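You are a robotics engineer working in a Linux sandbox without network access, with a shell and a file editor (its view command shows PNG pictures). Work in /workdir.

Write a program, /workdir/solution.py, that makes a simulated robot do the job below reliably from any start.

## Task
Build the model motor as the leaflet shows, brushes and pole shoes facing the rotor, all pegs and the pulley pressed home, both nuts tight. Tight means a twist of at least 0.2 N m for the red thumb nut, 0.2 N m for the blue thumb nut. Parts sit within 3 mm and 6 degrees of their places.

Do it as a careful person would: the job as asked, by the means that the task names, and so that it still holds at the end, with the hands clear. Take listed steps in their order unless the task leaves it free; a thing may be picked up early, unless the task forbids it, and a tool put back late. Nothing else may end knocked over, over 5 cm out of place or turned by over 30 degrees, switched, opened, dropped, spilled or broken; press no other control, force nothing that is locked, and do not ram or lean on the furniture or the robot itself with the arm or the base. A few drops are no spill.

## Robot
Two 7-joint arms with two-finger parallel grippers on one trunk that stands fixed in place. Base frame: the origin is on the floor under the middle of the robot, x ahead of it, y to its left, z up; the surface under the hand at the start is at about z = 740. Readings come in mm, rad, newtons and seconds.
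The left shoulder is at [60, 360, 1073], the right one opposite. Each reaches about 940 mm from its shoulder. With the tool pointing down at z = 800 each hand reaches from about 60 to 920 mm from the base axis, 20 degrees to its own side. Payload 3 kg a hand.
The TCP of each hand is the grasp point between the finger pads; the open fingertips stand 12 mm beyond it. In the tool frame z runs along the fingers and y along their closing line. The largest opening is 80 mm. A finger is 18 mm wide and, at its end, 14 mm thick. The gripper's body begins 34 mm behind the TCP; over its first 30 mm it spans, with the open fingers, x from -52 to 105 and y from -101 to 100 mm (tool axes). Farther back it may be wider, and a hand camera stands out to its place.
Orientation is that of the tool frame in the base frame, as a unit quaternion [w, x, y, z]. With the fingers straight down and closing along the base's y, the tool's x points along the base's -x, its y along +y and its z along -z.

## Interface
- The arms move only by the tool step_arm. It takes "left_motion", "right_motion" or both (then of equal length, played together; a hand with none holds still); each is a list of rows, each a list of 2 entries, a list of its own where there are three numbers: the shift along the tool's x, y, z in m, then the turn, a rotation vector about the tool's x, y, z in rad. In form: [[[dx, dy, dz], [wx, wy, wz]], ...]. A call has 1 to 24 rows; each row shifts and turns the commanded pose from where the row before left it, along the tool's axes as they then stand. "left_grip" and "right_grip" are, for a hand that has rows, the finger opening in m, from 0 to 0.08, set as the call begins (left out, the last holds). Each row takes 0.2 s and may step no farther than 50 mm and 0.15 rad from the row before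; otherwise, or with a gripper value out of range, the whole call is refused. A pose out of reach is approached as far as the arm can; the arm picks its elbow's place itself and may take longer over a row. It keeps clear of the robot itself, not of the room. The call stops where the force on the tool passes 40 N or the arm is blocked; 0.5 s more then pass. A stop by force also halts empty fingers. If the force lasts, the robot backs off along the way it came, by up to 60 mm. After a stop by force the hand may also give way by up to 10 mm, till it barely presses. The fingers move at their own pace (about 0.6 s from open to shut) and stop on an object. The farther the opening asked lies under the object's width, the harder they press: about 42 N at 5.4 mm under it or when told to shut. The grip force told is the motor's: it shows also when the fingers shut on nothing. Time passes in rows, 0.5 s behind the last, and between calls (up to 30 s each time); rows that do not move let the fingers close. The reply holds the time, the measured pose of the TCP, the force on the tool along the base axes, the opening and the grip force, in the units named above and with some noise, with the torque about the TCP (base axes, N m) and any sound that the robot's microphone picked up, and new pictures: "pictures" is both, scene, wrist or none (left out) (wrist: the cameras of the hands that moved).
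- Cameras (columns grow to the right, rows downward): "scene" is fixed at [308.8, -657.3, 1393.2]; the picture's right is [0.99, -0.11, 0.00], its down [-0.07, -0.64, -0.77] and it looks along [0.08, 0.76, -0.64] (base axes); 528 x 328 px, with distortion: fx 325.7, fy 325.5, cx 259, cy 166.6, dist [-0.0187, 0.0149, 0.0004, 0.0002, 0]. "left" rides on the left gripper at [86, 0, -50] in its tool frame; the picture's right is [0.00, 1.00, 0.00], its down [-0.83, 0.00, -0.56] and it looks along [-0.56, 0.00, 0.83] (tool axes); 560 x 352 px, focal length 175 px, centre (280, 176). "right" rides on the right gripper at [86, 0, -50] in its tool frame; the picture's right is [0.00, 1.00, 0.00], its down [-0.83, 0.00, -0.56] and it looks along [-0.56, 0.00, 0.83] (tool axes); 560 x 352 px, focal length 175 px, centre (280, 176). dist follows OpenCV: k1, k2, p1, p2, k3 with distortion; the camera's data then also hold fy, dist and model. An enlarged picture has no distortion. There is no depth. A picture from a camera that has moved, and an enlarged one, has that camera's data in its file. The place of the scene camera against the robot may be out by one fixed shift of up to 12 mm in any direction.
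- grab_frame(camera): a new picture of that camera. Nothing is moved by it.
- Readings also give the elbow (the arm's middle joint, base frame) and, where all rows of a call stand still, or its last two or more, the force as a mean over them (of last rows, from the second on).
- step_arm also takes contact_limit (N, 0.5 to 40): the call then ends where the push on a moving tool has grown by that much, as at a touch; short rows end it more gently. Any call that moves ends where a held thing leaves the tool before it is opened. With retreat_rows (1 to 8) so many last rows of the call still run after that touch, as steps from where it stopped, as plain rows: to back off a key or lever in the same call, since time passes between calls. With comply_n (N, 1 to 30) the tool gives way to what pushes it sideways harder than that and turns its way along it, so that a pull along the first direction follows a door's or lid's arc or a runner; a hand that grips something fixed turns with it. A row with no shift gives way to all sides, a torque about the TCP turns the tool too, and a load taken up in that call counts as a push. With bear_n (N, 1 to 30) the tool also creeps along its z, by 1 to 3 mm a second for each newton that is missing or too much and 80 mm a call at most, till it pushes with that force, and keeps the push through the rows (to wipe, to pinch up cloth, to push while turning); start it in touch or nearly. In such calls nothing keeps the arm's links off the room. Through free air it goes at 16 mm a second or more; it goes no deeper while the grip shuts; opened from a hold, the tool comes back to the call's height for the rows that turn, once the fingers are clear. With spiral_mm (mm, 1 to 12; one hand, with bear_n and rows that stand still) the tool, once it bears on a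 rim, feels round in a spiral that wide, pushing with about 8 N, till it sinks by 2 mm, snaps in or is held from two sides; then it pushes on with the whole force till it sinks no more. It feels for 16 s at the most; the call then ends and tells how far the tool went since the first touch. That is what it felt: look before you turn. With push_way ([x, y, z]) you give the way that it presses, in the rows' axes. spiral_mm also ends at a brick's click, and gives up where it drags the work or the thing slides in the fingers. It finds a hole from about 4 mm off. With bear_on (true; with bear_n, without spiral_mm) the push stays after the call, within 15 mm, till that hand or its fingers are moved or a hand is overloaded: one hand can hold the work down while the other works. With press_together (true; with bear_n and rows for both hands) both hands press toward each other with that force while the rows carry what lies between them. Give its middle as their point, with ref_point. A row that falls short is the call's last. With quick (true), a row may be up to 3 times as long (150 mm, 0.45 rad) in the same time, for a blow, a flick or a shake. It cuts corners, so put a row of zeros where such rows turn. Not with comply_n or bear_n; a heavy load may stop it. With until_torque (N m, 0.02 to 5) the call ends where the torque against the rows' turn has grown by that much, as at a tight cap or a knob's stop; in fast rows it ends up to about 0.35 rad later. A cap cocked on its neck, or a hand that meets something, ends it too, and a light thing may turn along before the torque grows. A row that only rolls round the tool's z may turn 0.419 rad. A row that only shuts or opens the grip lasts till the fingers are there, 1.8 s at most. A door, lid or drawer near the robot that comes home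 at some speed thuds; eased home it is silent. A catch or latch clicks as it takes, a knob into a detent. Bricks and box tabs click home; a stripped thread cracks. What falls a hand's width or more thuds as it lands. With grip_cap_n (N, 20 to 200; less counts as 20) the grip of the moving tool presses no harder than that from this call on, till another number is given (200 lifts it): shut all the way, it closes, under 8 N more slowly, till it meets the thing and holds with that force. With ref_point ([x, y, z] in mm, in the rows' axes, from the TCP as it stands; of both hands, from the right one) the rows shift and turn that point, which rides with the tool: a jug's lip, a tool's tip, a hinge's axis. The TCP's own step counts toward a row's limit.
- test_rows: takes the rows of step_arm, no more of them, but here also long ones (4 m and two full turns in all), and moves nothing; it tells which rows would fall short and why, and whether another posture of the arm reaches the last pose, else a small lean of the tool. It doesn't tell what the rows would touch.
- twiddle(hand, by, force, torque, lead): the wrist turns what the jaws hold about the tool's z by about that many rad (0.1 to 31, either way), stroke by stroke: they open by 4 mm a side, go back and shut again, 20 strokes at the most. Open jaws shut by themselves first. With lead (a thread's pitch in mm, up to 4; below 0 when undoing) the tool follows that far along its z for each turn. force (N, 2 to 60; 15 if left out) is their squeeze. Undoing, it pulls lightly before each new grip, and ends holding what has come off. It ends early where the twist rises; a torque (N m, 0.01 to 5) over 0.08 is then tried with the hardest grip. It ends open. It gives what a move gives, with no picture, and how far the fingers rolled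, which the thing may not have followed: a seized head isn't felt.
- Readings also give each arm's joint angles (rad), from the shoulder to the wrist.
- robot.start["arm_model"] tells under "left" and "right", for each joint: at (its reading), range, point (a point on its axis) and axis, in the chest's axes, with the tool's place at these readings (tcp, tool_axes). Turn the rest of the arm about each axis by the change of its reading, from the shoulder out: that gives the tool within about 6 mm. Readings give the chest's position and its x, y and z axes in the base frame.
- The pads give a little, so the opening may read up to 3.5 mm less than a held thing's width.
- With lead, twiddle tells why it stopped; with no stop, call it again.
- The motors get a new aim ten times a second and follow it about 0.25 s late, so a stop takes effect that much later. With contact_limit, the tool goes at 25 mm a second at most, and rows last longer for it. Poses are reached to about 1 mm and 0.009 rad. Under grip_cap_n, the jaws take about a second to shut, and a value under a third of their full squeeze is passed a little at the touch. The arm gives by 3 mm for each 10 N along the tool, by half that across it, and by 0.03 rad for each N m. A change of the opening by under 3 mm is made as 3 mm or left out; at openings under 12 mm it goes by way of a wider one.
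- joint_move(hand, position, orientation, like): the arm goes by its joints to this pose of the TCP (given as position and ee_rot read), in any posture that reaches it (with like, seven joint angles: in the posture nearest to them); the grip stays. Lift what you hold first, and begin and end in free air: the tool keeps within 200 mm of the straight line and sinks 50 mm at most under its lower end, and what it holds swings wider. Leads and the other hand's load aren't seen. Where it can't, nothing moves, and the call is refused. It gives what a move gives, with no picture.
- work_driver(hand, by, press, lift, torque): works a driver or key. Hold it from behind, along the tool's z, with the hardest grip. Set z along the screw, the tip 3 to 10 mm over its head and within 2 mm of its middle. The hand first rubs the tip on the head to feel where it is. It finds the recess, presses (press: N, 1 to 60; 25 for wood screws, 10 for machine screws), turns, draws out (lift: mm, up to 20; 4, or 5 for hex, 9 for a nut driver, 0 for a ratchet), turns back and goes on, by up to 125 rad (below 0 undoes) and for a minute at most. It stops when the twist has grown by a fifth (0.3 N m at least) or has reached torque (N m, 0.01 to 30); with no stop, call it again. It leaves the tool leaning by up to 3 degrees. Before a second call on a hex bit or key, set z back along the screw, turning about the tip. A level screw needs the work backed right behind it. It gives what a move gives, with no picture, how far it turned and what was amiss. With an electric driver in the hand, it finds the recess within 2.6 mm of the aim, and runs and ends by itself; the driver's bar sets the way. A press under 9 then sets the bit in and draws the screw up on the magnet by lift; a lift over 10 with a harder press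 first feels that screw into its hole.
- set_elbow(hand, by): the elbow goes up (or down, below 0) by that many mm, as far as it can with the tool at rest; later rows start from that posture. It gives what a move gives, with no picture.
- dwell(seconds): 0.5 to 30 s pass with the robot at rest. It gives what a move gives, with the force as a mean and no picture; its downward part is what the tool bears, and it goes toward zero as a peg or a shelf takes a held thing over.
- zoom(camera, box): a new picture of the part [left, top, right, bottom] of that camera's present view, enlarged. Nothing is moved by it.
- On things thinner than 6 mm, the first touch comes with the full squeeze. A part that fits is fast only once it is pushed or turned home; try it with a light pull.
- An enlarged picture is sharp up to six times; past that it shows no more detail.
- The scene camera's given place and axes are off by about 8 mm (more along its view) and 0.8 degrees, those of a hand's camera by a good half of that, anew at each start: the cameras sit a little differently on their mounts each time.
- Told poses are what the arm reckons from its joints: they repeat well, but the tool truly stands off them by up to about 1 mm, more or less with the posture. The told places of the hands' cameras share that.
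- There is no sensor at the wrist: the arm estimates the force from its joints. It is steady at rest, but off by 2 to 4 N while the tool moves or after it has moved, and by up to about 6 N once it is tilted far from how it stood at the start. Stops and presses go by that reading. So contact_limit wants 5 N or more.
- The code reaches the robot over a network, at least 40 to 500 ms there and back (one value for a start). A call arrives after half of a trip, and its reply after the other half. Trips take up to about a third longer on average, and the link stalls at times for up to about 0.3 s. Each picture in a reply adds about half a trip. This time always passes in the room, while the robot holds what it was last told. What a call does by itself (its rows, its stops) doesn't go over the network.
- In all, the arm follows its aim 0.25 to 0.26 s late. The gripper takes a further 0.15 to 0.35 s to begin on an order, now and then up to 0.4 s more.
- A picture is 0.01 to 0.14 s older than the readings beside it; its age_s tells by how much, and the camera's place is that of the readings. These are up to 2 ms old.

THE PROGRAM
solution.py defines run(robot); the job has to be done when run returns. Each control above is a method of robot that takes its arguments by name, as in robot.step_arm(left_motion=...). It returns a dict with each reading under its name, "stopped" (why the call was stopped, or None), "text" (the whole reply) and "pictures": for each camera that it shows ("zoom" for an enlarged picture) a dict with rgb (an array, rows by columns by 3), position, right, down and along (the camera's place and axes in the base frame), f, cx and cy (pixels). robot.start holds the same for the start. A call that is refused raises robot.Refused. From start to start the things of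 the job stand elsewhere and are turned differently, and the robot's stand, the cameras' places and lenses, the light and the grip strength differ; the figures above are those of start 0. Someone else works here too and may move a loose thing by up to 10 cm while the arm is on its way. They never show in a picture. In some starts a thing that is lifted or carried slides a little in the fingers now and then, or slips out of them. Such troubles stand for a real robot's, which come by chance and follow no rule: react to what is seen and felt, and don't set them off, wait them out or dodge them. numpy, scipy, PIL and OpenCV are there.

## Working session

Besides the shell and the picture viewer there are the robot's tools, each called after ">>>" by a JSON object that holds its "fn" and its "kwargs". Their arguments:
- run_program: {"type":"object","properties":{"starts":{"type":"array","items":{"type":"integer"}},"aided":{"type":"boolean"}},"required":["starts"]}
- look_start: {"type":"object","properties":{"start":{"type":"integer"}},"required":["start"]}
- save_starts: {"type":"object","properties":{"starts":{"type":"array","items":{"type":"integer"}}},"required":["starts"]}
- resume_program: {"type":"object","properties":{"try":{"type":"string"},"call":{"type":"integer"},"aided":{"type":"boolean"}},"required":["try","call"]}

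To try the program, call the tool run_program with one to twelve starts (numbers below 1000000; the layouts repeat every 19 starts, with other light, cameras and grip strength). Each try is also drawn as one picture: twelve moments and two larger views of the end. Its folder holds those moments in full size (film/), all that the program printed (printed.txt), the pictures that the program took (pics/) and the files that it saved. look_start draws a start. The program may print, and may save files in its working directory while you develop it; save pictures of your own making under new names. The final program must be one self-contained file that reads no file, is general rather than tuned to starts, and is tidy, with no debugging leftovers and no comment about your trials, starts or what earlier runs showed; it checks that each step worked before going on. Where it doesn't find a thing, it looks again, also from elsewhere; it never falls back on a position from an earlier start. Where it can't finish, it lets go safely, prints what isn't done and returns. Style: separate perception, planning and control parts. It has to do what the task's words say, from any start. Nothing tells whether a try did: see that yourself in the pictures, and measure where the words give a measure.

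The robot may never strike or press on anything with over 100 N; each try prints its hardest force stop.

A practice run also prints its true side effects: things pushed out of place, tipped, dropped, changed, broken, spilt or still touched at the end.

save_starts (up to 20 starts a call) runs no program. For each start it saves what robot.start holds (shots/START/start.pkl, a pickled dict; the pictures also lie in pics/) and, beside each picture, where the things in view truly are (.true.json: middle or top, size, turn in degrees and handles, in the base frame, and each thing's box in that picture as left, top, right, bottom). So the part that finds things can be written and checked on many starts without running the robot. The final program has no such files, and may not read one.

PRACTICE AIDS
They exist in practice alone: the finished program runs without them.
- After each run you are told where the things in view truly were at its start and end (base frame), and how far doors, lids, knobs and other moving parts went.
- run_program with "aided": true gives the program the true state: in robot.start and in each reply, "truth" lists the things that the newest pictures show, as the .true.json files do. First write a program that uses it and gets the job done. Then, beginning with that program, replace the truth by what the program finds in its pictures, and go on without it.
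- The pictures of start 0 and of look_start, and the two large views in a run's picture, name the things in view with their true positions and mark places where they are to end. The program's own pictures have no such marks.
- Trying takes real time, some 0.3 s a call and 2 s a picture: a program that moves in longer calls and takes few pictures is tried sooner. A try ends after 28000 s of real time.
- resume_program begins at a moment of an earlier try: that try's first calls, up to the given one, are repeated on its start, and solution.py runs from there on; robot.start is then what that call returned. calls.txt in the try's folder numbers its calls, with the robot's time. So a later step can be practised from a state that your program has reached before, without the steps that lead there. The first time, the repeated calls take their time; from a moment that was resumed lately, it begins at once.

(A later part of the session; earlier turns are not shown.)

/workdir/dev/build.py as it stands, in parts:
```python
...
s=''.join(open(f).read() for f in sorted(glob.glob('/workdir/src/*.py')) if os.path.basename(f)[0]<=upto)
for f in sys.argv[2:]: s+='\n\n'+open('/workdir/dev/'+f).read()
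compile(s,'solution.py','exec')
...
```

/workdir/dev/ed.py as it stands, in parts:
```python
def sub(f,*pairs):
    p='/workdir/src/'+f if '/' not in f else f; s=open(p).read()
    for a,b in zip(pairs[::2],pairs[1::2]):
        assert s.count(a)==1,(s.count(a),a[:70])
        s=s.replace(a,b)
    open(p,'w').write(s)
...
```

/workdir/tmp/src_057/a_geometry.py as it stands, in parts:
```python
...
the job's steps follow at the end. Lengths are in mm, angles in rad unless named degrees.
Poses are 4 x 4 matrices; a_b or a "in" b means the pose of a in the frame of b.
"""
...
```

```bash
cd /workdir; cat src/i_lookout.py
```

```text
# ======================================================================================
# Perception with the arms: surveys of the table and close looks
# ======================================================================================

SURVEY_HEIGHT = TABLE + 380
SURVEY_SPOTS = [(660, 480), (430, 480), (430, 160), (660, 160)]
BASE_AREA = ((300, 750), (-400, 400))
LEAFLET_AREA = ((520, 950), (-400, 400))
DOUBTFUL = 0.3
LIKELY = 0.45
RISEN = 1.4
OVER_MOTOR = 260.0


def looking_at(point, distance, yaw, tilt=0.0):
    """The tool pose whose camera has a point in the middle of its picture."""
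    attitude = turn("z", yaw) @ turn("y", tilt) @ DOWN
    camera = attitude @ NOMINAL_MOUNT
    return pose(point - distance * camera[:3, 2] - camera[:3, 3]) @ attitude


def looking_down_from(eye):
    """The tool pose for a wide view of the table under a point."""
    attitude = turn("y", 21) @ DOWN
    return pose(eye - carry(attitude, NOMINAL_MOUNT[:3, 3])) @ attitude


class Lookout:
    """Keeps the scene true to what the hand cameras show."""

    def __init__(self, scene, mover):
        self.scene, self.mover, self.planner = scene, mover, mover.planner
        self.rounds = 0

    def panoramas_from(self, arm, eyes):
        """Wide views from those of the points that the arm gets to, if need be drawn in towards its shoulder."""
        views = []
        for eye in eyes:
            inward = unit((arm.kinematics.points[0] - eye) * (1, 1, 0))
            if self.mover.visit(arm, [looking_down_from(eye + step * inward) for step in (0, 40, 80, 130, -50)]):
                views.append(arm.panorama())
        return views

    def panoramas(self):
        """Views of the whole table, as (arm, view); every round takes them from other places."""
        offset = np.array([(0, 0, 0), (-35, -70, -30), (25, 60, 0), (-60, 30, -50)][self.rounds % 4])
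        self.rounds += 1
        taken = []
        for side in ("left", "right"):
            arm = self.mover.take_turn(side)
            eyes = [offset + (x, SIGN[side] * y, SURVEY_HEIGHT) for x, y in SURVEY_SPOTS]
            taken += [(arm, view) for view in self.panoramas_from(arm, eyes)]
        return taken

    def first_survey(self):
        """Finds the leaflet and the base, measures the cameras on the base, and finds everything else."""
        scene, mistaken = self.scene, []
        for _ in range(3):
            taken = self.panoramas()
            views = [view for _, view in taken]
            self.find_leaflet(views)
            finds = [find(scene.base, [view], BASE_AREA, scene.bodies() + mistaken) for view in views]
            belief, frame = max(finds, key=first)
            if belief < 0.15:
                continue
            scene.base.frame = frame
            if not self.calibrate(self.mover.arms["left"], taken):
                mistaken = [] if mistaken else [scene.base.body]
            elif self.calibrate(self.mover.arms["right"], taken):
                self.find_leaflet(views)
                return self.search(views, self.job_area())
            scene.base.frame = None
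        raise Trouble("the base was not found")

    def job_area(self):
        x, y, _ = self.scene.base.middle if self.scene.base.frame is not None else self.scene.base.last_seen
        return (x - 290, x + 280), (y - 520, y + 520)

    def find_leaflet(self, views):
        foot = Thing("leaflet", leaflet_foot_shape(), [(Z, 5.2)], [np.eye(4)])
        foot.headings = (-40, 40)
        finds = [find(foot, [view], LEAFLET_AREA, []) for view in views if view.camera[0, 3] > 550]
        frames = [fit_pose(foot.shape, views, frame @ shift(y=k * LEAFLET_PANEL), (4, 4, 0.1, 0.1, 0.1, 1))
                  for belief, frame in sorted(finds, key=first)[-3:] if belief > 0.1 for k in range(-2, 3)]
        if frames:
            frame = max(frames, key=lambda place: edge_support(foot.shape, views, place, (), 1.2)[0])
            self.scene.fixtures = [Thing("leaflet", leaflet_shape(), [], [], frame)]

    def calibrate(self, arm, taken):
        """Measures how the camera sits on the hand from several views of the base. True if they agree."""
        base = self.scene.base
        self.mover.take_turn(arm.side)
        views = []
        for yaw, tilt, distance in ((0, 0, 330), (0, 34, 220), (-90, 0, 180), (0, 0, 150), (45, 0, 180)):
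            if self.mover.visit(arm, [looking_at(base.frame[:3, 3], distance, SIGN[arm.side] * yaw * (1 + share) / 2,
                                                 share * tilt) for share in (1, 0.7, 0.4, 0)]):
                half = arm.picture_size / 2 / min(6, distance / 75)
                views.append(arm.picture([*(arm.picture_size / 2 - half), *(arm.picture_size / 2 + half)]))
        if len(views) < 3:
            return False
        wide = [view for by, view in taken if by is arm]
        onto_base, fits = views_onto(base.middle, wide), []
        for offset in itertools.product((0, 12, -12), repeat=2):
            fits += [fit_mount(base.shape, views, onto_base, shift(*offset) @ base.frame @ other, arm.mount)
                     for other in BASE_LOOK_ALIKES]
            support, mount, frame = max(fits, key=first)
            if support > 0.7:
                break
        if support < SURE:
            return False
        arm.mount, base.frame = mount, frame
        for view in wide:
            view.camera = view.tool @ mount
        return True

    def held(self):
        return [arm.load.part for arm in self.mover.arms.values() if arm.load]

    def search(self, views, area):
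        """Looks for the things whose places are not known, the large ones first; unsure finds get a closer look."""
        scene = self.scene
        if scene.base.frame is None:
            self.search_motor(views, area)
        parts = sorted((part for part in scene.parts if not part.mounted), key=lambda part: -part.shape.radius)

        def missing(things):
            return [thing for thing in things if thing.frame is None]

        def over_motor():
            return [part for part in missing(parts) if part.last_seen is not None and scene.base.frame is not None
                    and np.linalg.norm((part.last_seen - scene.base.middle)[:2]) < OVER_MOTOR]

        for part in over_motor():
            belief, frame = find_on_seat(part, scene.seat_of(part), views, scene.bodies())
            if belief > DOUBTFUL + 0.1:
                part.frame = self.confirm(part, frame, on_seat=True)
        for thing in missing(scene.holders + parts):
            belief, frame = find(thing, views, area, scene.bodies())
            if belief > SURE:
                self.accept(thing, frame)
        for thing in missing(scene.holders + parts):
            self.try_out(thing, functools.partial(find, thing, views, area, scene.bodies()))
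        for part in over_motor():
            self.try_out(part, functools.partial(find_aloft, part, views, scene.base.middle, scene.bodies()))

    def try_out(self, thing, finder):
        """Takes closer looks at the two likeliest poses that a finder gives."""
        mistaken = []
        while thing.frame is None and len(mistaken) < 2:
            belief, frame = finder(mistaken)
            if belief < DOUBTFUL:
                return
            mistaken.append(frame)
            frame = self.confirm(thing, frame)
            if frame is not None:
                self.accept(thing, frame)

    def confirm(self, thing, frame, on_seat=False):
        """Looks at a supposed find from two sides; gives its better pose, or None if it is not there."""
        shape, others, views = thing.shape, self.scene.bodies(thing), []
        middle = carry(frame, shape.middle)
        arm = self.mover.free_arm(middle)
        for yaw in (-35, 35):
            if self.mover.visit(arm, [looking_at(middle, distance + shape.radius, yaw * share, tilt)
                                      for distance in (150, 210) for share in (1, 0.5) for tilt in (15, 0)]):
                views.append(arm.picture_of(carry(frame, shape.corners), 15))
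        if not views:
            return None
        frame = fit_pose(shape, views, frame, (3, 3, 3, 5, 5, 5), (4, 3, 2, 1.2, 0.8), others)
        sound = edge_support(shape, views, frame, others)[0] > LIKELY and (on_seat or overlap(shape, frame, others) < 4)
        return out_of_table(shape, frame) if sound else None

    def reconsider(self, part):
        """Takes a fresh look at a part's surroundings, and a close one at the part."""
        self.look_around(part.middle)
        frame = None if part.frame is None else self.confirm(part, part.frame)
        if frame is not None:
            part.frame = frame

    def search_motor(self, views, area):
        scene = self.scene
        belief, frame = find(scene.motor(), views, area, [thing.body for thing in scene.things(*scene.mounted())])
        if belief > DOUBTFUL:
            scene.move_base(frame)

    def accept(self, thing, frame):
        """Notes a find; the rotor and the pulley come on rests of their own."""
        thing.frame = frame
        rests = {"rotor": rotor_rest_shape, "pulley": pulley_rest_shape}
        lies_flat = abs(frame[2, 0]) < 0.2
        if thing.name in rests and lies_flat and abs(thing.corners[:, 2].min() - TABLE - thing.rests[0][1]) < 2.5:
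            name = f"{thing.name} rest"
            others = [fixture for fixture in self.scene.fixtures if fixture.name != name]
            level = frame_from(frame[:3, 3], np.cross(UP, frame[:3, 0]), UP)
            self.scene.fixtures = others + [Thing(name, rests[thing.name](), [], [], level)]

    def review(self, views):
        """Refits what the views show well, and forgets the places of things that have gone from there."""
        scene = self.scene
        for thing in [scene.motor(), *scene.holders, *scene.loose(*self.held())]:
            is_motor = thing.name == "motor"
            seeing = views_onto(thing.middle, views) if thing.frame is not None else []
            others = scene.bodies(*([scene.base, *scene.mounted()] if is_motor else [thing]))
            if not seeing or edge_support(thing.shape, seeing, thing.frame, others)[1] < 1.5 * min(thing.shape.radius, 50):
                continue
            spread = (2, 2, 0.2, 0.2, 0.2, 2) if thing.lies_at_rest() else (2, 2, 2, 3, 3, 3)
            frame = fit_pose(thing.shape, seeing, thing.frame, spread, (3, 2, 1.2), others)
            if edge_support(thing.shape, seeing, frame, others, 1.2)[0] < 0.4:
                (scene.forget_motor if is_motor else thing.forget)()
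            elif is_motor:
                scene.move_base(frame)
            else:
                thing.frame = out_of_table(thing.shape, frame)

    def look_around(self, point):
        """Takes a fresh look at the surroundings of a point."""
        arm = self.mover.free_arm(point)
        x, y = np.clip(point[0], 400, 640), SIGN[arm.side] * max(SIGN[arm.side] * point[1], -130)
        views = self.panoramas_from(arm, [np.array([x + dx, y + dy, SURVEY_HEIGHT - 40])
                                          for dx, dy in ((-25, 90), (25, -90))])
        if not views:
            return
        self.review(views)
        self.search(views, area_around(point, 200))

    def look_everywhere(self):
        views = [view for _, view in self.panoramas()]
        self.review(views)
        self.search(views, self.job_area())

    def locate(self, thing):
        """Makes sure that the places of a thing and of the motor are known."""
        both = thing, self.scene.base
        for sought in both:
            if sought.frame is None and sought.last_seen is not None:
                self.look_around(sought.last_seen)
            if sought.frame is None:
                self.look_everywhere()
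        for sought in both:
            if sought.frame is None:
                raise Trouble(f"the {sought.name} was not found")

    def close_look(self, arm, part, views, spread=None):
        """Adds a close picture of a part to the views and refits it. True if the part is where it was thought."""
        views.append(arm.picture_of(part.corners))
        if spread is None:
            spread = (2, 2, 0.4, 0.5, 0.5, 3) if part.lies_at_rest() else (2, 2, 2, 4, 4, 4)
        others = self.scene.bodies(part)

        def fitted(offset):
            frame = fit_pose(part.shape, views, shift(*offset) @ part.frame, spread, others=others)
            return edge_support(part.shape, views[-1:], frame, others)[0], frame

        support, frame = fitted((0, 0))
        if support < SURE:
            shoved = max(map(fitted, itertools.product((-4, 0, 4), repeat=2)), key=first)
            support, frame = shoved if shoved[0] > support + 0.05 else (support, frame)
        found_here_twice = part.last_seen is not None and np.linalg.norm(part.middle - part.last_seen) < 3
        if support < (DOUBTFUL if found_here_twice else LIKELY):
            return False
        part.frame = frame
        return True

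    def check_load(self, arm):
        """Measures how a part sits in the jaws. True if that is not as it was thought."""
        load, part = arm.load, arm.load.part
        in_tool = inverse(load.grasp.tool)
        pivot = carry(in_tool, load.grasp.contact)
        others = self.scene.bodies(part)

        def fitted(play, start=(0, 0, 0)):
            return fit_in_jaws(part.shape, view, others, in_tool, pivot, play, start)

        view = arm.picture_of(part.corners, 5)
        (support, found), (freely, slid) = fitted((0.3, 0.7)), fitted((3, 6))
        if max(support, freely) < 0.5:
            view = arm.picture_of(part.corners, 25)
            (support, found), (freely, slid) = fitted((0.3, 0.7)), fitted((3, 6))
        for angles, enough in (((0, -6, 6, -12, 12, -20, 20), 0.6), (range(30, 340, 15), SURE)):
            starts = itertools.product((-6, 0, 6), (-6, 0, 6, 12), angles if max(support, freely) < enough else ())
            freely, slid = max([(freely, slid)] + [fitted((3, 6), start) for start in starts], key=first)
        load.in_doubt = max(support, freely) < 0.33
        distance, angle = gap(pose(-pivot) @ slid @ inverse(found) @ pose(pivot), np.eye(4))
        has_slid = freely > 1.15 * support + 0.02 and (distance > 1.2 or angle > 1.5)
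        in_tool = slid if has_slid else found
        reversed_ = part.name == "pulley" and not bore_is_as_thought(view, view.tool @ in_tool)
        tool = inverse(in_tool @ turn("z", 180 * reversed_))
        if not load.in_doubt:
            load.grasp = Grasp(tool, load.grasp.width, carry(tool, pivot), load.grasp.cost)
            part.frame = arm.tool @ inverse(tool)
        return has_slid or reversed_ or load.in_doubt

    def refit_motor(self, views):
        """Fits the motor to close views; more widely, and to the last alone, if it has been shoved. True if it fits."""
        scene = self.scene
        motor, others = scene.motor(), scene.bodies(scene.base, *scene.mounted())

        def fitted(some, start, spread, reaches):
            level = frame_from((*start[:2, 3], TABLE + BASE_HEIGHT), start[:3, 1] * (1, 1, 0), UP)
            frame = fit_pose(motor.shape, some, level, spread, reaches, others)
            return edge_support(motor.shape, views[-1:], frame, others)[0], frame

        support, frame = fitted(views, motor.frame, (1.5, 1.5, 0.4, 0.1, 0.1, 0.5), (2.5, 2, 1.2, 0.8, 0.6))
        if support < 0.5:
            shoved = max((fitted(views[-1:], motor.frame @ shift(*offset), (4, 4, 0.4, 0.1, 0.1, 2), (4, 3, 2, 1.2, 0.8))
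                          for offset in ((0, 0), (-5, 0), (5, 0), (-10, 0), (0, -5), (0, 5))), key=first)
            support, frame = shoved if shoved[0] > support + 0.1 else (support, frame)
        if support > DOUBTFUL:
            scene.move_base(frame)
        return support > DOUBTFUL

    def check_motor(self, arm, part, views):
        """Adds a picture of a part's seat to the views and refits the motor. True if it is about where it was thought."""
        seat = carry(self.scene.seat_of(part), part.shape.corners)
        views.append(arm.picture_of(seat[seat[:, 2] < seat[:, 2].min() + 35], 40))
        return self.refit_motor(views)

    def measure_seating(self, arm, part):
        """How far a part that was let go stands proud of its seat, or None if it is not there."""
        scene = self.scene
        view = arm.picture_of(part.corners, 16)
        if not self.refit_motor([view, arm.picture_of(scene.base.corners)]):
            return None
        seat, others = scene.seat_of(part), scene.bodies(part)

        def standing(out):
            return seat @ pose(-out * part.way)

        def fitted(out, play):
            def in_camera(values, _):
                return inverse(view.camera) @ standing(out + values[0]) @ pose(values[1:])

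            values = align(part.shape, [view], in_camera, (2, play, play, play), (2, 1.2, 0.8, 0.6), others)
            frame = standing(out + values[0]) @ pose(values[1:])
            return edge_support(part.shape, [view], frame, others)[0], out + values[0]

        for play in (0.15, 0.8):
            support, proud = max(fitted(out, play) for out in np.arange(0, part.travel + 2, 2.5))
            if support > DOUBTFUL:
                part.frame = standing(proud)
                return proud
        return None

    def inspect(self, part, yaws=(0, 80, -80, 160)):
        """Goes to measure a part's seating, from one side after another till it is seen there."""
        for yaw in yaws:
            middle = carry(self.scene.seat_of(part), part.shape.middle)
            arm = self.mover.free_arm(middle)
            tools = [looking_at(middle, distance + part.shape.radius, yaw) for distance in (130, 160, 190)]
            if self.mover.visit(arm, tools):
                proud = self.measure_seating(arm, part)
                if proud is not None:
                    return proud
        return None

    def is_flush(self, part):
        """Whether a part is down on its seat. From two opposite sides, its sideways play cancels out."""
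        readings = [self.inspect(part, (yaw, yaw / 2, 0)) for yaw in (80, -80)]
        return None not in readings and np.mean(readings) < RISEN

    def check_seating(self, arm, part):
        """As measure_seating, but looks again from elsewhere before it gives None."""
        proud = self.measure_seating(arm, part)
        if proud is not None:
            return proud
        self.look_around(self.scene.base.middle)
        self.locate(self.scene.base)
        return self.inspect(part)
```

```bash
cd /workdir; python3 - <<'EOF'
import sys; sys.path.insert(0,'/workdir/dev')
from ed import sub
sub('a_geometry.py','Poses are 4 x 4 matrices; a_b or a "in" b means the pose of a in the frame of b.','Poses are 4 x 4 matrices, in the base frame unless said otherwise.')
EOF
python3 dev/build.py z; cp solution.py tmp/clean_061.py; python3 -c "import solution" && diff tmp/clean_060.py solution.py; rm -rf __pycache__
```

```text
3075 lines
5c5
< Poses are 4 x 4 matrices; a_b or a "in" b means the pose of a in the frame of b.
---
> Poses are 4 x 4 matrices, in the base frame unless said otherwise.
```

>>> {"fn": "run_program", "kwargs": {"starts": [102,103,104,105,106,107,108,109,110,111]}}

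```text
start 102: the program ran to its end; ended at 1554 s after 912 calls; force stops 1, the hardest at 40 N; side effects: none; picture: runs/061_start102/film.png
truly, at the start (base frame, mm): motor rotor middle [326.0, -43.0, 770.0], turned -167.0 degrees; field coil middle [597.0, 308.0, 753.0], turned -132.0 degrees; field coil middle [313.0, -351.0, 753.0], turned 123.0 degrees; steel bridge middle [303.0, 119.0, 745.0], turned 154.0 degrees; black bearing post middle [450.0, 272.0, 747.0], turned 114.0 degrees; white bearing post middle [472.0, -383.0, 747.0], turned -9.0 degrees; black bearing cap middle [585.0, -7.0, 747.0], turned 176.0 degrees; white bearing cap middle [437.0, -460.0, 747.0], turned -127.0 degrees; orange pulley middle [308.0, -261.0, 762.0], turned -159.0 degrees; yellow brush holder middle [453.0, 76.0, 747.0], turned -111.0 degrees; green brush holder middle [512.0, -371.0, 747.0], turned 151.0 degrees; red pole shoe middle [570.0, 90.0, 755.0], turned -83.0 degrees; blue pole shoe middle [596.0, -320.0, 753.0], turned 22.0 degrees; red thumb nut middle [296.0, 298.0, 747.0], turned 164.0 degrees; blue thumb nut middle [603.0, -74.0, 747.0], turned -136.0 degrees; motor parts holder middle [475.0, 155.0, 750.0], turned -90.0 degrees
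truly, at the end (base frame, mm): motor rotor middle [450.0, -47.0, 798.0], turned 180.0 degrees; field coil middle [483.0, -58.0, 832.0], turned 112.0 degrees; field coil middle [417.0, -58.0, 832.0], turned 18.0 degrees; steel bridge middle [451.0, -59.0, 851.0], turned -90.0 degrees; black bearing post middle [450.0, 26.0, 775.0], turned 90.0 degrees; white bearing post middle [450.0, -106.0, 775.0], turned -90.0 degrees; black bearing cap middle [450.0, 26.0, 806.0], turned -90.0 degrees; white bearing cap middle [450.0, -106.0, 806.0], turned 90.0 degrees; orange pulley middle [450.0, -130.0, 798.0], turned 0.0 degrees; yellow brush holder middle [422.0, -10.0, 779.0], turned -90.0 degrees; green brush holder middle [478.0, -10.0, 779.0], turned -90.0 degrees; red pole shoe middle [421.0, -58.0, 807.0], turned -90.0 degrees; blue pole shoe middle [479.0, -58.0, 807.0], turned -90.0 degrees; red thumb nut middle [417.0, -58.0, 863.0], turned -102.0 degrees; blue thumb nut middle [483.0, -58.0, 863.0], turned -178.0 degrees; pocket meter middle [435.0, -590.0, 748.0], turned -85.0 degrees
the motor is built

start 103: the program ran to its end; ended at 1569 s after 864 calls; force stops 1, the hardest at 40 N; side effects: none; picture: runs/061_start103/film.png
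truly, at the start (base frame, mm): motor rotor middle [278.0, -150.0, 770.0], turned -179.0 degrees; field coil middle [579.0, -34.0, 753.0], turned -16.0 degrees; field coil middle [598.0, -168.0, 753.0], turned -98.0 degrees; steel bridge middle [522.0, 310.0, 745.0], turned -117.0 degrees; black bearing post middle [585.0, 111.0, 747.0], turned 91.0 degrees; white bearing post middle [596.0, -310.0, 747.0], turned 47.0 degrees; black bearing cap middle [305.0, 204.0, 747.0], turned 164.0 degrees; white bearing cap middle [345.0, -216.0, 747.0], turned -79.0 degrees; orange pulley middle [301.0, -439.0, 762.0], turned -154.0 degrees; yellow brush holder middle [459.0, 220.0, 747.0], turned -2.0 degrees; green brush holder middle [349.0, -354.0, 747.0], turned 43.0 degrees; red pole shoe middle [314.0, 48.0, 755.0], turned -33.0 degrees; blue pole shoe middle [401.0, -522.0, 753.0], turned 64.0 degrees; red thumb nut middle [274.0, 155.0, 747.0], turned 3.0 degrees; blue thumb nut middle [412.0, -437.0, 747.0], turned 176.0 degrees; motor leaflet middle [757.0, -91.0, 873.0], turned -86.0 degrees
truly, at the end (base frame, mm): motor rotor middle [450.0, -97.0, 798.0], turned 0.0 degrees; field coil middle [418.0, -108.0, 832.0], turned -175.0 degrees; field coil middle [483.0, -108.0, 832.0], turned 17.0 degrees; steel bridge middle [450.0, -108.0, 851.0], turned -90.0 degrees; black bearing post middle [450.0, -24.0, 775.0], turned 90.0 degrees; white bearing post middle [450.0, -156.0, 775.0], turned -90.0 degrees; black bearing cap middle [450.0, -24.0, 806.0], turned -90.0 degrees; white bearing cap middle [450.0, -156.0, 806.0], turned 90.0 degrees; orange pulley middle [451.0, -179.0, 798.0], turned -180.0 degrees; yellow brush holder middle [422.0, -60.0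, 779.0], turned -90.0 degrees; green brush holder middle [478.0, -60.0, 779.0], turned -90.0 degrees; red pole shoe middle [421.0, -108.0, 807.0], turned -90.0 degrees; blue pole shoe middle [479.0, -108.0, 806.0], turned -90.0 degrees; red thumb nut middle [417.0, -108.0, 863.0], turned -21.0 degrees; blue thumb nut middle [483.0, -108.0, 863.0], turned -128.0 degrees; pocket meter middle [435.0, -640.0, 748.0], turned -85.0 degrees
the motor is built

start 104: the program ran to its end; ended at 1810 s after 973 calls; force stops 0; side effects: none; picture: runs/061_start104/film.png
truly, at the start (base frame, mm): motor rotor middle [300.0, -124.0, 770.0], turned 170.0 degrees; field coil middle [583.0, -223.0, 753.0], turned -54.0 degrees; field coil middle [279.0, -319.0, 753.0], turned 73.0 degrees; steel bridge middle [648.0, 146.0, 745.0], turned -18.0 degrees; black bearing post middle [441.0, -28.0, 747.0], turned 0.0 degrees; white bearing post middle [266.0, -420.0, 747.0], turned 113.0 degrees; black bearing cap middle [628.0, 131.0, 757.0], turned 162.0 degrees; white bearing cap middle [376.0, -563.0, 747.0], turned 47.0 degrees; orange pulley middle [536.0, -480.0, 762.0], turned 169.0 degrees; yellow brush holder middle [342.0, 87.0, 747.0], turned -44.0 degrees; green brush holder middle [316.0, -480.0, 747.0], turned -166.0 degrees; red pole shoe middle [341.0, -317.0, 755.0], turned 3.0 degrees; blue pole shoe middle [569.0, -47.0, 753.0], turned -170.0 degrees; red thumb nut middle [276.0, 24.0, 747.0], turned 65.0 degrees; blue thumb nut middle [465.0, -537.0, 747.0], turned 154.0 degrees; motor base middle [450.0, -150.0, 751.0], turned -90.0 degrees
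truly, at the end (base frame, mm): motor rotor middle [450.0, -148.0, 798.0], turned 0.0 degrees; field coil middle [418.0, -159.0, 832.0], turned 137.0 degrees; field coil middle [483.0, -159.0, 832.0], turned -161.0 degrees; steel bridge middle [450.0, -160.0, 851.0], turned -90.0 degrees; black bearing post middle [450.0, -75.0, 775.0], turned 90.0 degrees; white bearing post middle [450.0, -207.0, 775.0], turned -90.0 degrees; black bearing cap middle [450.0, -75.0, 806.0], turned -90.0 degrees; white bearing cap middle [450.0, -207.0, 806.0], turned 90.0 degrees; orange pulley middle [450.0, -231.0, 798.0], turned 180.0 degrees; yellow brush holder middle [422.0, -111.0, 779.0], turned -90.0 degrees; green brush holder middle [478.0, -111.0, 779.0], turned -90.0 degrees; red pole shoe middle [421.0, -160.0, 807.0], turned -90.0 degrees; blue pole shoe middle [479.0, -159.0, 807.0], turned -90.0 degrees; red thumb nut middle [417.0, -160.0, 863.0], turned -141.0 degrees; blue thumb nut middle [483.0, -159.0, 863.0], turned -111.0 degrees; pocket meter middle [435.0, -690.0, 748.0], turned -85.0 degrees
the white post has slipped out of the right hand
the white post has slipped out of the right hand
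the pulley has to be taken afresh
the motor is built

start 105: the program ran to its end; ended at 1666 s after 957 calls; force stops 1, the hardest at 40 N; side effects: none; picture: runs/061_start105/film.png
truly, at the start (base frame, mm): motor rotor middle [317.0, -111.0, 770.0], turned 176.0 degrees; field coil middle [357.0, 149.0, 753.0], turned 3.0 degrees; field coil middle [361.0, -297.0, 753.0], turned 22.0 degrees; steel bridge middle [292.0, 121.0, 745.0], turned 1.0 degrees; black bearing post middle [433.0, 251.0, 747.0], turned -91.0 degrees; white bearing post middle [573.0, -232.0, 747.0], turned -120.0 degrees; black bearing cap middle [572.0, -38.0, 747.0], turned -80.0 degrees; white bearing cap middle [517.0, -415.0, 747.0], turned 7.0 degrees; orange pulley middle [454.0, -446.0, 762.0], turned -172.0 degrees; yellow brush holder middle [280.0, 25.0, 747.0], turned 169.0 degrees; green brush holder middle [347.0, -527.0, 747.0], turned 51.0 degrees; red pole shoe middle [576.0, 48.0, 755.0], turned 162.0 degrees; blue pole shoe middle [597.0, -123.0, 753.0], turned -63.0 degrees; red thumb nut middle [533.0, 233.0, 747.0], turned 82.0 degrees; blue thumb nut middle [577.0, -432.0, 747.0], turned -150.0 degrees; motor parts holder middle [475.0, -305.0, 750.0], turned -90.0 degrees
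truly, at the end (base frame, mm): motor rotor middle [450.0, -95.0, 798.0], turned 180.0 degrees; field coil middle [483.0, -105.0, 832.0], turned 0.0 degrees; field coil middle [417.0, -106.0, 832.0], turned 63.0 degrees; steel bridge middle [450.0, -106.0, 851.0], turned 89.0 degrees; black bearing post middle [450.0, -22.0, 775.0], turned 90.0 degrees; white bearing post middle [450.0, -154.0, 775.0], turned 90.0 degrees; black bearing cap middle [450.0, -22.0, 806.0], turned -90.0 degrees; white bearing cap middle [450.0, -154.0, 806.0], turned 90.0 degrees; orange pulley middle [450.0, -177.0, 798.0], turned 0.0 degrees; yellow brush holder middle [422.0, -58.0, 779.0], turned -90.0 degrees; green brush holder middle [478.0, -58.0, 779.0], turned -90.0 degrees; red pole shoe middle [421.0, -105.0, 807.0], turned -90.0 degrees; blue pole shoe middle [479.0, -106.0, 807.0], turned -90.0 degrees; red thumb nut middle [417.0, -105.0, 863.0], turned 51.0 degrees; blue thumb nut middle [483.0, -106.0, 863.0], turned -158.0 degrees; pocket meter middle [435.0, -640.0, 748.0], turned -85.0 degrees
the white post has slipped out of the right hand
the white post has slipped out of the right hand
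the pulley has to be taken afresh
the motor is built

start 106: the program ran to its end; ended at 1434 s after 852 calls; force stops 0; side effects: none; picture: runs/061_start106/film.png
truly, at the start (base frame, mm): motor rotor middle [385.0, 40.0, 770.0], turned -177.0 degrees; field coil middle [387.0, 286.0, 753.0], turned 64.0 degrees; field coil middle [462.0, -95.0, 753.0], turned -165.0 degrees; steel bridge middle [470.0, 381.0, 745.0], turned 91.0 degrees; black bearing post middle [652.0, 387.0, 747.0], turned 105.0 degrees; white bearing post middle [405.0, -206.0, 747.0], turned -9.0 degrees; black bearing cap middle [695.0, 181.0, 747.0], turned -11.0 degrees; white bearing cap middle [439.0, -349.0, 747.0], turned -106.0 degrees; orange pulley middle [427.0, -280.0, 762.0], turned -144.0 degrees; yellow brush holder middle [680.0, 271.0, 747.0], turned -104.0 degrees; green brush holder middle [548.0, -257.0, 747.0], turned -83.0 degrees; red pole shoe middle [452.0, 256.0, 755.0], turned -2.0 degrees; blue pole shoe middle [629.0, -372.0, 753.0], turned -36.0 degrees; red thumb nut middle [657.0, 17.0, 747.0], turned 3.0 degrees; blue thumb nut middle [530.0, -315.0, 747.0], turned 74.0 degrees; motor parts holder middle [575.0, 255.0, 750.0], turned -90.0 degrees
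truly, at the end (base frame, mm): motor rotor middle [551.0, 54.0, 798.0], turned -180.0 degrees; field coil middle [584.0, 43.0, 832.0], turned 37.0 degrees; field coil middle [518.0, 43.0, 832.0], turned 28.0 degrees; steel bridge middle [552.0, 43.0, 851.0], turned 90.0 degrees; black bearing post middle [550.0, 127.0, 775.0], turned 90.0 degrees; white bearing post middle [551.0, -5.0, 775.0], turned 90.0 degrees; black bearing cap middle [550.0, 127.0, 806.0], turned -90.0 degrees; white bearing cap middle [551.0, -5.0, 805.0], turned 90.0 degrees; orange pulley middle [551.0, -29.0, 798.0], turned -180.0 degrees; yellow brush holder middle [523.0, 91.0, 779.0], turned -90.0 degrees; green brush holder middle [578.0, 91.0, 779.0], turned -90.0 degrees; red pole shoe middle [522.0, 43.0, 807.0], turned -90.0 degrees; blue pole shoe middle [580.0, 43.0, 807.0], turned -90.0 degrees; red thumb nut middle [518.0, 43.0, 863.0], turned 178.0 degrees; blue thumb nut middle [584.0, 43.0, 863.0], turned -126.0 degrees; yellow patch lead middle [476.0, 654.0, 742.0]
truly, parts that move: teal kit box right front ear turns from 90 (shut) to 0 (open) degrees: -0 at the start, -0 to -0 on the way, -0 at the end
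the white post has moved
the motor is built

start 107: the program ran to its end; ended at 1661 s after 879 calls; force stops 0; side effects: none; picture: runs/061_start107/film.png
truly, at the start (base frame, mm): motor rotor middle [309.0, -22.0, 770.0], turned -168.0 degrees; field coil middle [544.0, 278.0, 753.0], turned -125.0 degrees; field coil middle [462.0, -376.0, 753.0], turned 110.0 degrees; steel bridge middle [562.0, -17.0, 745.0], turned -162.0 degrees; black bearing post middle [311.0, 319.0, 747.0], turned 55.0 degrees; white bearing post middle [651.0, -344.0, 747.0], turned 145.0 degrees; black bearing cap middle [368.0, 166.0, 747.0], turned -18.0 degrees; white bearing cap middle [576.0, -118.0, 747.0], turned -130.0 degrees; orange pulley middle [358.0, -409.0, 762.0], turned -174.0 degrees; yellow brush holder middle [432.0, 276.0, 747.0], turned 5.0 degrees; green brush holder middle [306.0, -280.0, 747.0], turned 8.0 degrees; red pole shoe middle [297.0, 188.0, 755.0], turned 72.0 degrees; blue pole shoe middle [555.0, -467.0, 753.0], turned -114.0 degrees; red thumb nut middle [595.0, 153.0, 747.0], turned 136.0 degrees; blue thumb nut middle [601.0, -251.0, 747.0], turned 133.0 degrees; motor parts holder middle [475.0, -255.0, 750.0], turned -90.0 degrees
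truly, at the end (base frame, mm): motor rotor middle [450.0, -47.0, 798.0], turned 180.0 degrees; field coil middle [417.0, -58.0, 832.0], turned 73.0 degrees; field coil middle [483.0, -58.0, 832.0], turned -25.0 degrees; steel bridge middle [450.0, -58.0, 851.0], turned 89.0 degrees; black bearing post middle [450.0, 26.0, 775.0], turned 90.0 degrees; white bearing post middle [450.0, -106.0, 775.0], turned -90.0 degrees; black bearing cap middle [450.0, 26.0, 806.0], turned -90.0 degrees; white bearing cap middle [450.0, -106.0, 806.0], turned 90.0 degrees; orange pulley middle [450.0, -130.0, 798.0], turned 180.0 degrees; yellow brush holder middle [422.0, -10.0, 779.0], turned -90.0 degrees; green brush holder middle [478.0, -10.0, 779.0], turned -90.0 degrees; red pole shoe middle [421.0, -58.0, 807.0], turned -90.0 degrees; blue pole shoe middle [479.0, -58.0, 807.0], turned -90.0 degrees; red thumb nut middle [417.0, -58.0, 863.0], turned 115.0 degrees; blue thumb nut middle [482.0, -58.0, 863.0], turned 101.0 degrees; pocket meter middle [435.0, -590.0, 748.0], turned -85.0 degrees
the motor is built

start 108: the program ran to its end; ended at 1749 s after 902 calls; force stops 0; side effects: none; picture: runs/061_start108/film.png
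truly, at the start (base frame, mm): motor rotor middle [311.0, -64.0, 770.0], turned -162.0 degrees; field coil middle [340.0, 67.0, 753.0], turned 96.0 degrees; field coil middle [553.0, 1.0, 753.0], turned 99.0 degrees; steel bridge middle [413.0, 322.0, 745.0], turned 175.0 degrees; black bearing post middle [516.0, 319.0, 747.0], turned 175.0 degrees; white bearing post middle [583.0, -239.0, 747.0], turned -85.0 degrees; black bearing cap middle [328.0, 291.0, 747.0], turned 9.0 degrees; white bearing cap middle [289.0, -301.0, 747.0], turned -66.0 degrees; orange pulley middle [357.0, -394.0, 762.0], turned -175.0 degrees; yellow brush holder middle [295.0, 161.0, 747.0], turned -75.0 degrees; green brush holder middle [588.0, -159.0, 747.0], turned 23.0 degrees; red pole shoe middle [467.0, 60.0, 772.0], turned 0.0 degrees; blue pole shoe middle [530.0, -394.0, 753.0], turned -160.0 degrees; red thumb nut middle [669.0, 167.0, 747.0], turned 69.0 degrees; blue thumb nut middle [302.0, -238.0, 747.0], turned 24.0 degrees; motor leaflet middle [766.0, -93.0, 873.0], turned -101.0 degrees
truly, at the end (base frame, mm): motor rotor middle [451.0, -47.0, 798.0], turned 180.0 degrees; field coil middle [483.0, -59.0, 832.0], turned -76.0 degrees; field coil middle [418.0, -59.0, 832.0], turned 40.0 degrees; steel bridge middle [451.0, -58.0, 851.0], turned -90.0 degrees; black bearing post middle [450.0, 26.0, 775.0], turned 90.0 degrees; white bearing post middle [450.0, -106.0, 775.0], turned -90.0 degrees; black bearing cap middle [450.0, 26.0, 806.0], turned -90.0 degrees; white bearing cap middle [450.0, -106.0, 805.0], turned 90.0 degrees; orange pulley middle [451.0, -130.0, 798.0], turned 0.0 degrees; yellow brush holder middle [423.0, -10.0, 779.0], turned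 -90.0 degrees; green brush holder middle [478.0, -10.0, 779.0], turned -90.0 degrees; red pole shoe middle [421.0, -58.0, 807.0], turned -90.0 degrees; blue pole shoe middle [479.0, -59.0, 807.0], turned -90.0 degrees; red thumb nut middle [417.0, -58.0, 863.0], turned 58.0 degrees; blue thumb nut middle [483.0, -59.0, 863.0], turned 110.0 degrees; pocket meter middle [435.0, -590.0, 748.0], turned -85.0 degrees
the blue nut has moved
the motor is built

start 109: the program ran to its end; ended at 1652 s after 857 calls; force stops 0; side effects: none; picture: runs/061_start109/film.png
truly, at the start (base frame, mm): motor rotor middle [374.0, -114.0, 770.0], turned -177.0 degrees; field coil middle [347.0, 199.0, 753.0], turned 11.0 degrees; field coil middle [637.0, -169.0, 753.0], turned 67.0 degrees; steel bridge middle [447.0, 209.0, 745.0], turned -88.0 degrees; black bearing post middle [607.0, 216.0, 747.0], turned 58.0 degrees; white bearing post middle [486.0, -218.0, 756.0], turned -90.0 degrees; black bearing cap middle [647.0, 60.0, 747.0], turned 45.0 degrees; white bearing cap middle [644.0, -66.0, 747.0], turned 135.0 degrees; orange pulley middle [551.0, -445.0, 762.0], turned 167.0 degrees; yellow brush holder middle [350.0, 324.0, 747.0], turned 71.0 degrees; green brush holder middle [381.0, -269.0, 747.0], turned 98.0 degrees; red pole shoe middle [589.0, 326.0, 755.0], turned -65.0 degrees; blue pole shoe middle [612.0, -240.0, 753.0], turned 32.0 degrees; red thumb nut middle [347.0, 28.0, 747.0], turned 95.0 degrees; blue thumb nut middle [303.0, -118.0, 747.0], turned 11.0 degrees; motor base middle [500.0, -100.0, 751.0], turned -90.0 degrees
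truly, at the end (base frame, mm): motor rotor middle [500.0, -97.0, 798.0], turned 180.0 degrees; field coil middle [533.0, -109.0, 832.0], turned -98.0 degrees; field coil middle [468.0, -108.0, 832.0], turned 30.0 degrees; steel bridge middle [500.0, -109.0, 851.0], turned -90.0 degrees; black bearing post middle [500.0, -24.0, 775.0], turned 90.0 degrees; white bearing post middle [500.0, -156.0, 775.0], turned -90.0 degrees; black bearing cap middle [500.0, -24.0, 806.0], turned -90.0 degrees; white bearing cap middle [501.0, -156.0, 805.0], turned 90.0 degrees; orange pulley middle [500.0, -180.0, 798.0], turned 180.0 degrees; yellow brush holder middle [473.0, -60.0, 779.0], turned -90.0 degrees; green brush holder middle [528.0, -60.0, 779.0], turned -90.0 degrees; red pole shoe middle [471.0, -108.0, 807.0], turned -90.0 degrees; blue pole shoe middle [529.0, -108.0, 807.0], turned -90.0 degrees; red thumb nut middle [467.0, -108.0, 863.0], turned 77.0 degrees; blue thumb nut middle [533.0, -108.0, 863.0], turned -16.0 degrees; pocket meter middle [485.0, -640.0, 748.0], turned -85.0 degrees
the yellow brush holder has moved
the second coil has slipped out of the right hand
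the motor is built

start 110: the program ran to its end; ended at 1805 s after 1019 calls; force stops 1, the hardest at 40 N; side effects: none; picture: runs/061_start110/film.png
truly, at the start (base frame, mm): motor rotor middle [291.0, -112.0, 770.0], turned 174.0 degrees; field coil middle [357.0, 58.0, 753.0], turned -15.0 degrees; field coil middle [276.0, -253.0, 753.0], turned -101.0 degrees; steel bridge middle [323.0, 176.0, 745.0], turned -106.0 degrees; black bearing post middle [575.0, 15.0, 747.0], turned 179.0 degrees; white bearing post middle [563.0, -453.0, 747.0], turned 85.0 degrees; black bearing cap middle [344.0, 132.0, 747.0], turned 35.0 degrees; white bearing cap middle [479.0, -520.0, 747.0], turned -24.0 degrees; orange pulley middle [324.0, -484.0, 762.0], turned 162.0 degrees; yellow brush holder middle [270.0, 93.0, 747.0], turned 14.0 degrees; green brush holder middle [564.0, -101.0, 747.0], turned 1.0 degrees; red pole shoe middle [497.0, 148.0, 755.0], turned -105.0 degrees; blue pole shoe middle [590.0, -283.0, 753.0], turned -143.0 degrees; red thumb nut middle [439.0, 208.0, 747.0], turned 156.0 degrees; blue thumb nut middle [362.0, -366.0, 747.0], turned 157.0 degrees; motor parts holder middle [475.0, -355.0, 750.0], turned -90.0 degrees
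truly, at the end (base frame, mm): motor rotor middle [450.0, -147.0, 798.0], turned 0.0 degrees; field coil middle [482.0, -158.0, 832.0], turned -179.0 degrees; field coil middle [417.0, -158.0, 832.0], turned -162.0 degrees; steel bridge middle [450.0, -158.0, 851.0], turned 90.0 degrees; black bearing post middle [450.0, -74.0, 775.0], turned 90.0 degrees; white bearing post middle [450.0, -206.0, 775.0], turned 90.0 degrees; black bearing cap middle [450.0, -74.0, 806.0], turned -90.0 degrees; white bearing cap middle [450.0, -206.0, 806.0], turned 90.0 degrees; orange pulley middle [450.0, -230.0, 798.0], turned 180.0 degrees; yellow brush holder middle [422.0, -110.0, 779.0], turned -90.0 degrees; green brush holder middle [478.0, -110.0, 779.0], turned -90.0 degrees; red pole shoe middle [421.0, -158.0, 807.0], turned -90.0 degrees; blue pole shoe middle [479.0, -158.0, 806.0], turned -90.0 degrees; red thumb nut middle [417.0, -158.0, 863.0], turned 145.0 degrees; blue thumb nut middle [483.0, -158.0, 863.0], turned 131.0 degrees; pocket meter middle [435.0, -690.0, 748.0], turned -85.0 degrees
the pulley has to be taken afresh
the motor is built

start 111: the program ran to its end; ended at 1607 s after 897 calls; force stops 0; side effects: none; picture: runs/061_start111/film.png
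truly, at the start (base frame, mm): motor rotor middle [465.0, -61.0, 770.0], turned 179.0 degrees; field coil middle [487.0, 157.0, 753.0], turned 46.0 degrees; field coil middle [429.0, -215.0, 753.0], turned 100.0 degrees; steel bridge middle [561.0, 255.0, 745.0], turned 72.0 degrees; black bearing post middle [641.0, 22.0, 751.0], turned -90.0 degrees; white bearing post middle [484.0, -305.0, 747.0], turned 149.0 degrees; black bearing cap middle [575.0, 233.0, 756.0], turned -108.0 degrees; white bearing cap middle [634.0, -414.0, 747.0], turned -164.0 degrees; orange pulley middle [500.0, -435.0, 762.0], turned 156.0 degrees; yellow brush holder middle [689.0, -47.0, 747.0], turned -92.0 degrees; green brush holder middle [573.0, -229.0, 747.0], turned -86.0 degrees; red pole shoe middle [754.0, -25.0, 755.0], turned 149.0 degrees; blue pole shoe middle [729.0, -390.0, 753.0], turned -61.0 degrees; red thumb nut middle [746.0, 132.0, 747.0], turned -85.0 degrees; blue thumb nut middle [480.0, -503.0, 747.0], turned 175.0 degrees; motor parts holder middle [625.0, -305.0, 750.0], turned -90.0 degrees
truly, at the end (base frame, mm): motor rotor middle [600.0, -95.0, 798.0], turned -180.0 degrees; field coil middle [567.0, -106.0, 832.0], turned -175.0 degrees; field coil middle [633.0, -106.0, 832.0], turned -4.0 degrees; steel bridge middle [600.0, -106.0, 851.0], turned 90.0 degrees; black bearing post middle [600.0, -22.0, 775.0], turned -90.0 degrees; white bearing post middle [600.0, -154.0, 775.0], turned 90.0 degrees; black bearing cap middle [600.0, -22.0, 806.0], turned -90.0 degrees; white bearing cap middle [600.0, -154.0, 806.0], turned 90.0 degrees; orange pulley middle [600.0, -178.0, 798.0], turned 180.0 degrees; yellow brush holder middle [573.0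, -58.0, 779.0], turned -90.0 degrees; green brush holder middle [628.0, -58.0, 779.0], turned -90.0 degrees; red pole shoe middle [571.0, -106.0, 807.0], turned -90.0 degrees; blue pole shoe middle [629.0, -106.0, 807.0], turned -90.0 degrees; red thumb nut middle [567.0, -106.0, 863.0], turned -106.0 degrees; blue thumb nut middle [633.0, -106.0, 863.0], turned 169.0 degrees; pocket meter middle [585.0, -640.0, 748.0], turned -85.0 degrees
the motor is built
```

```bash
cd /workdir; cmp solution.py tmp/clean_061.py && echo "solution.py is the tested file"; for s in $(seq 102 111); do echo "-- $s: $(cat runs/061_start$s/printed.txt | tr '\n' ';')"; done; ls runs/061_start104/ runs/061_start104/film
```

```text
solution.py is the tested file
-- 102: the motor is built;
-- 103: the motor is built;
-- 104: the white post has slipped out of the right hand;the white post has slipped out of the right hand;the pulley has to be taken afresh;the motor is built;
-- 105: the white post has slipped out of the right hand;the white post has slipped out of the right hand;the pulley has to be taken afresh;the motor is built;
-- 106: the white post has moved;the motor is built;
-- 107: the motor is built;
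-- 108: the blue nut has moved;the motor is built;
-- 109: the yellow brush holder has moved;the second coil has slipped out of the right hand;the motor is built;
-- 110: the pulley has to be taken afresh;the motor is built;
-- 111: the motor is built;
runs/061_start104/:
calls.txt
film
film.png
pics
printed.txt
solution.py

runs/061_start104/film:
00_0s.png
01_47s.png
02_96s.png
03_194s.png
04_271s.png
05_439s.png
06_608s.png
07_878s.png
08_1027s.png
09_1270s.png
10_1491s.png
11_1810s.png
```

View /workdir/runs/061_start104/film.png

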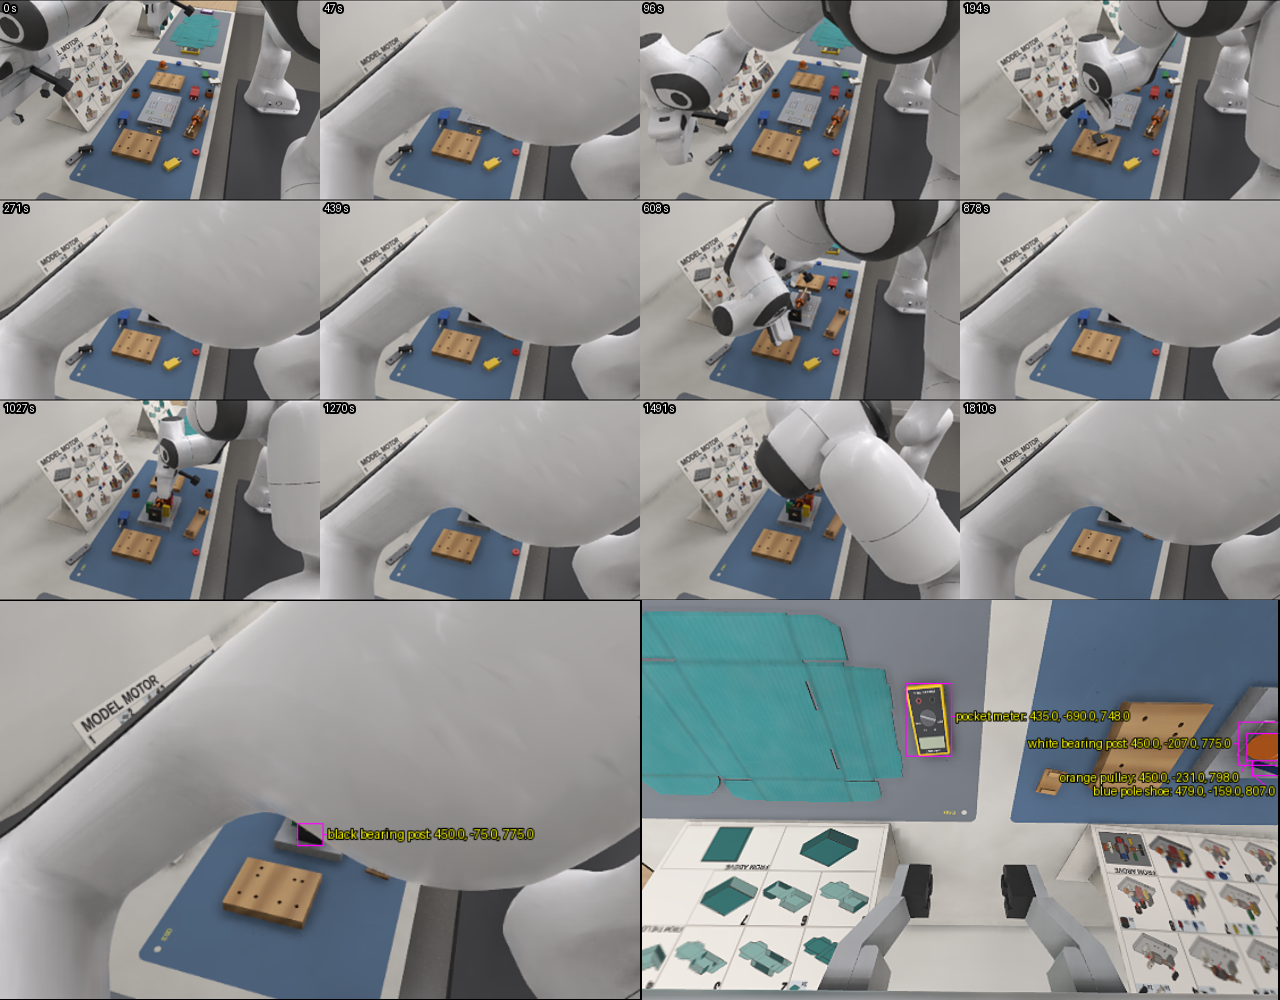

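```bash
cd /workdir; python3 - <<'EOF'
import glob
from PIL import Image, ImageDraw
W,H=448,282
sheet=Image.new('RGB',(W*4,H*3))
for i,s in enumerate(range(102,112)):
    f=sorted(glob.glob(f'runs/061_start{s}/pics/*.png'),key=lambda p:int(p.split('/')[-1].split('_')[0]))[-1]
    im=Image.open(f).convert('RGB').resize((W,H)); ImageDraw.Draw(im).text((4,4),f'{s} {f.split("/")[-1]}',fill=(255,255,0))
    sheet.paste(im,(i%4*W,i//4*H))
sheet.save('tmp/end061.png')
EOF
grep -B12 "pulley has to be" runs/060_start93/log.txt | cut -c1-170; head -c 1500 runs/061_start104/calls.txt | tail -5
```

```text
 375 555.3 step r  [ 403.2 -461.3  810.5] F [-0.7 -0.9 -0.5] w 33.1 
  load 377 slid=True sup 0.88/131 [ 0.7 -0.4  0.1][ -0.1  -1.2 180. ]
  placing pulley 0s None
  handover pulley 2s None
  laying pulley 0s r w34 tcp[0. 0. 4.] tilt0 str0.0 at[ 500. -356.  781.]
 378 560.5 join r  [ 499.6 -356.1  879.9] F [-2.   0.1 -0.7] w 33.1 
 379 562.3 step r  [ 500.  -355.3  850.7] F [-2.  -0.6  1.1] w 33.1 
 380 565.3 step r contact_limi=7.0 [ 501.  -355.6  795.6] F [-0.2  0.2 -0.9] w 33.1 
 381 567.8 step r contact_limi=7.0 [ 500.3 -355.7  780.8] F [-1.5 -0.5 -0.8] w 33.1 row 8: TOUCH
 382 568.9 step r right_grip=0.042 [ 500.3 -355.7  780.7] F [-1.5 -0.2 -1. ] w 42.3 
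 383 570.5 step r  [ 500.4 -355.6  825.8] F [-0.5  0.2 -0.1] w 42.3 
  look 385 True sup 0.87/171 [-0.8  0.2  0.3][-0.5  0.7  0.1]
!! the pulley has to be taken afresh
83 107.9 s zoom
84 110.7 s joint_move
85 111.9 s dwell
86 112.2 s zoom
87 115.4 s joint_move
```

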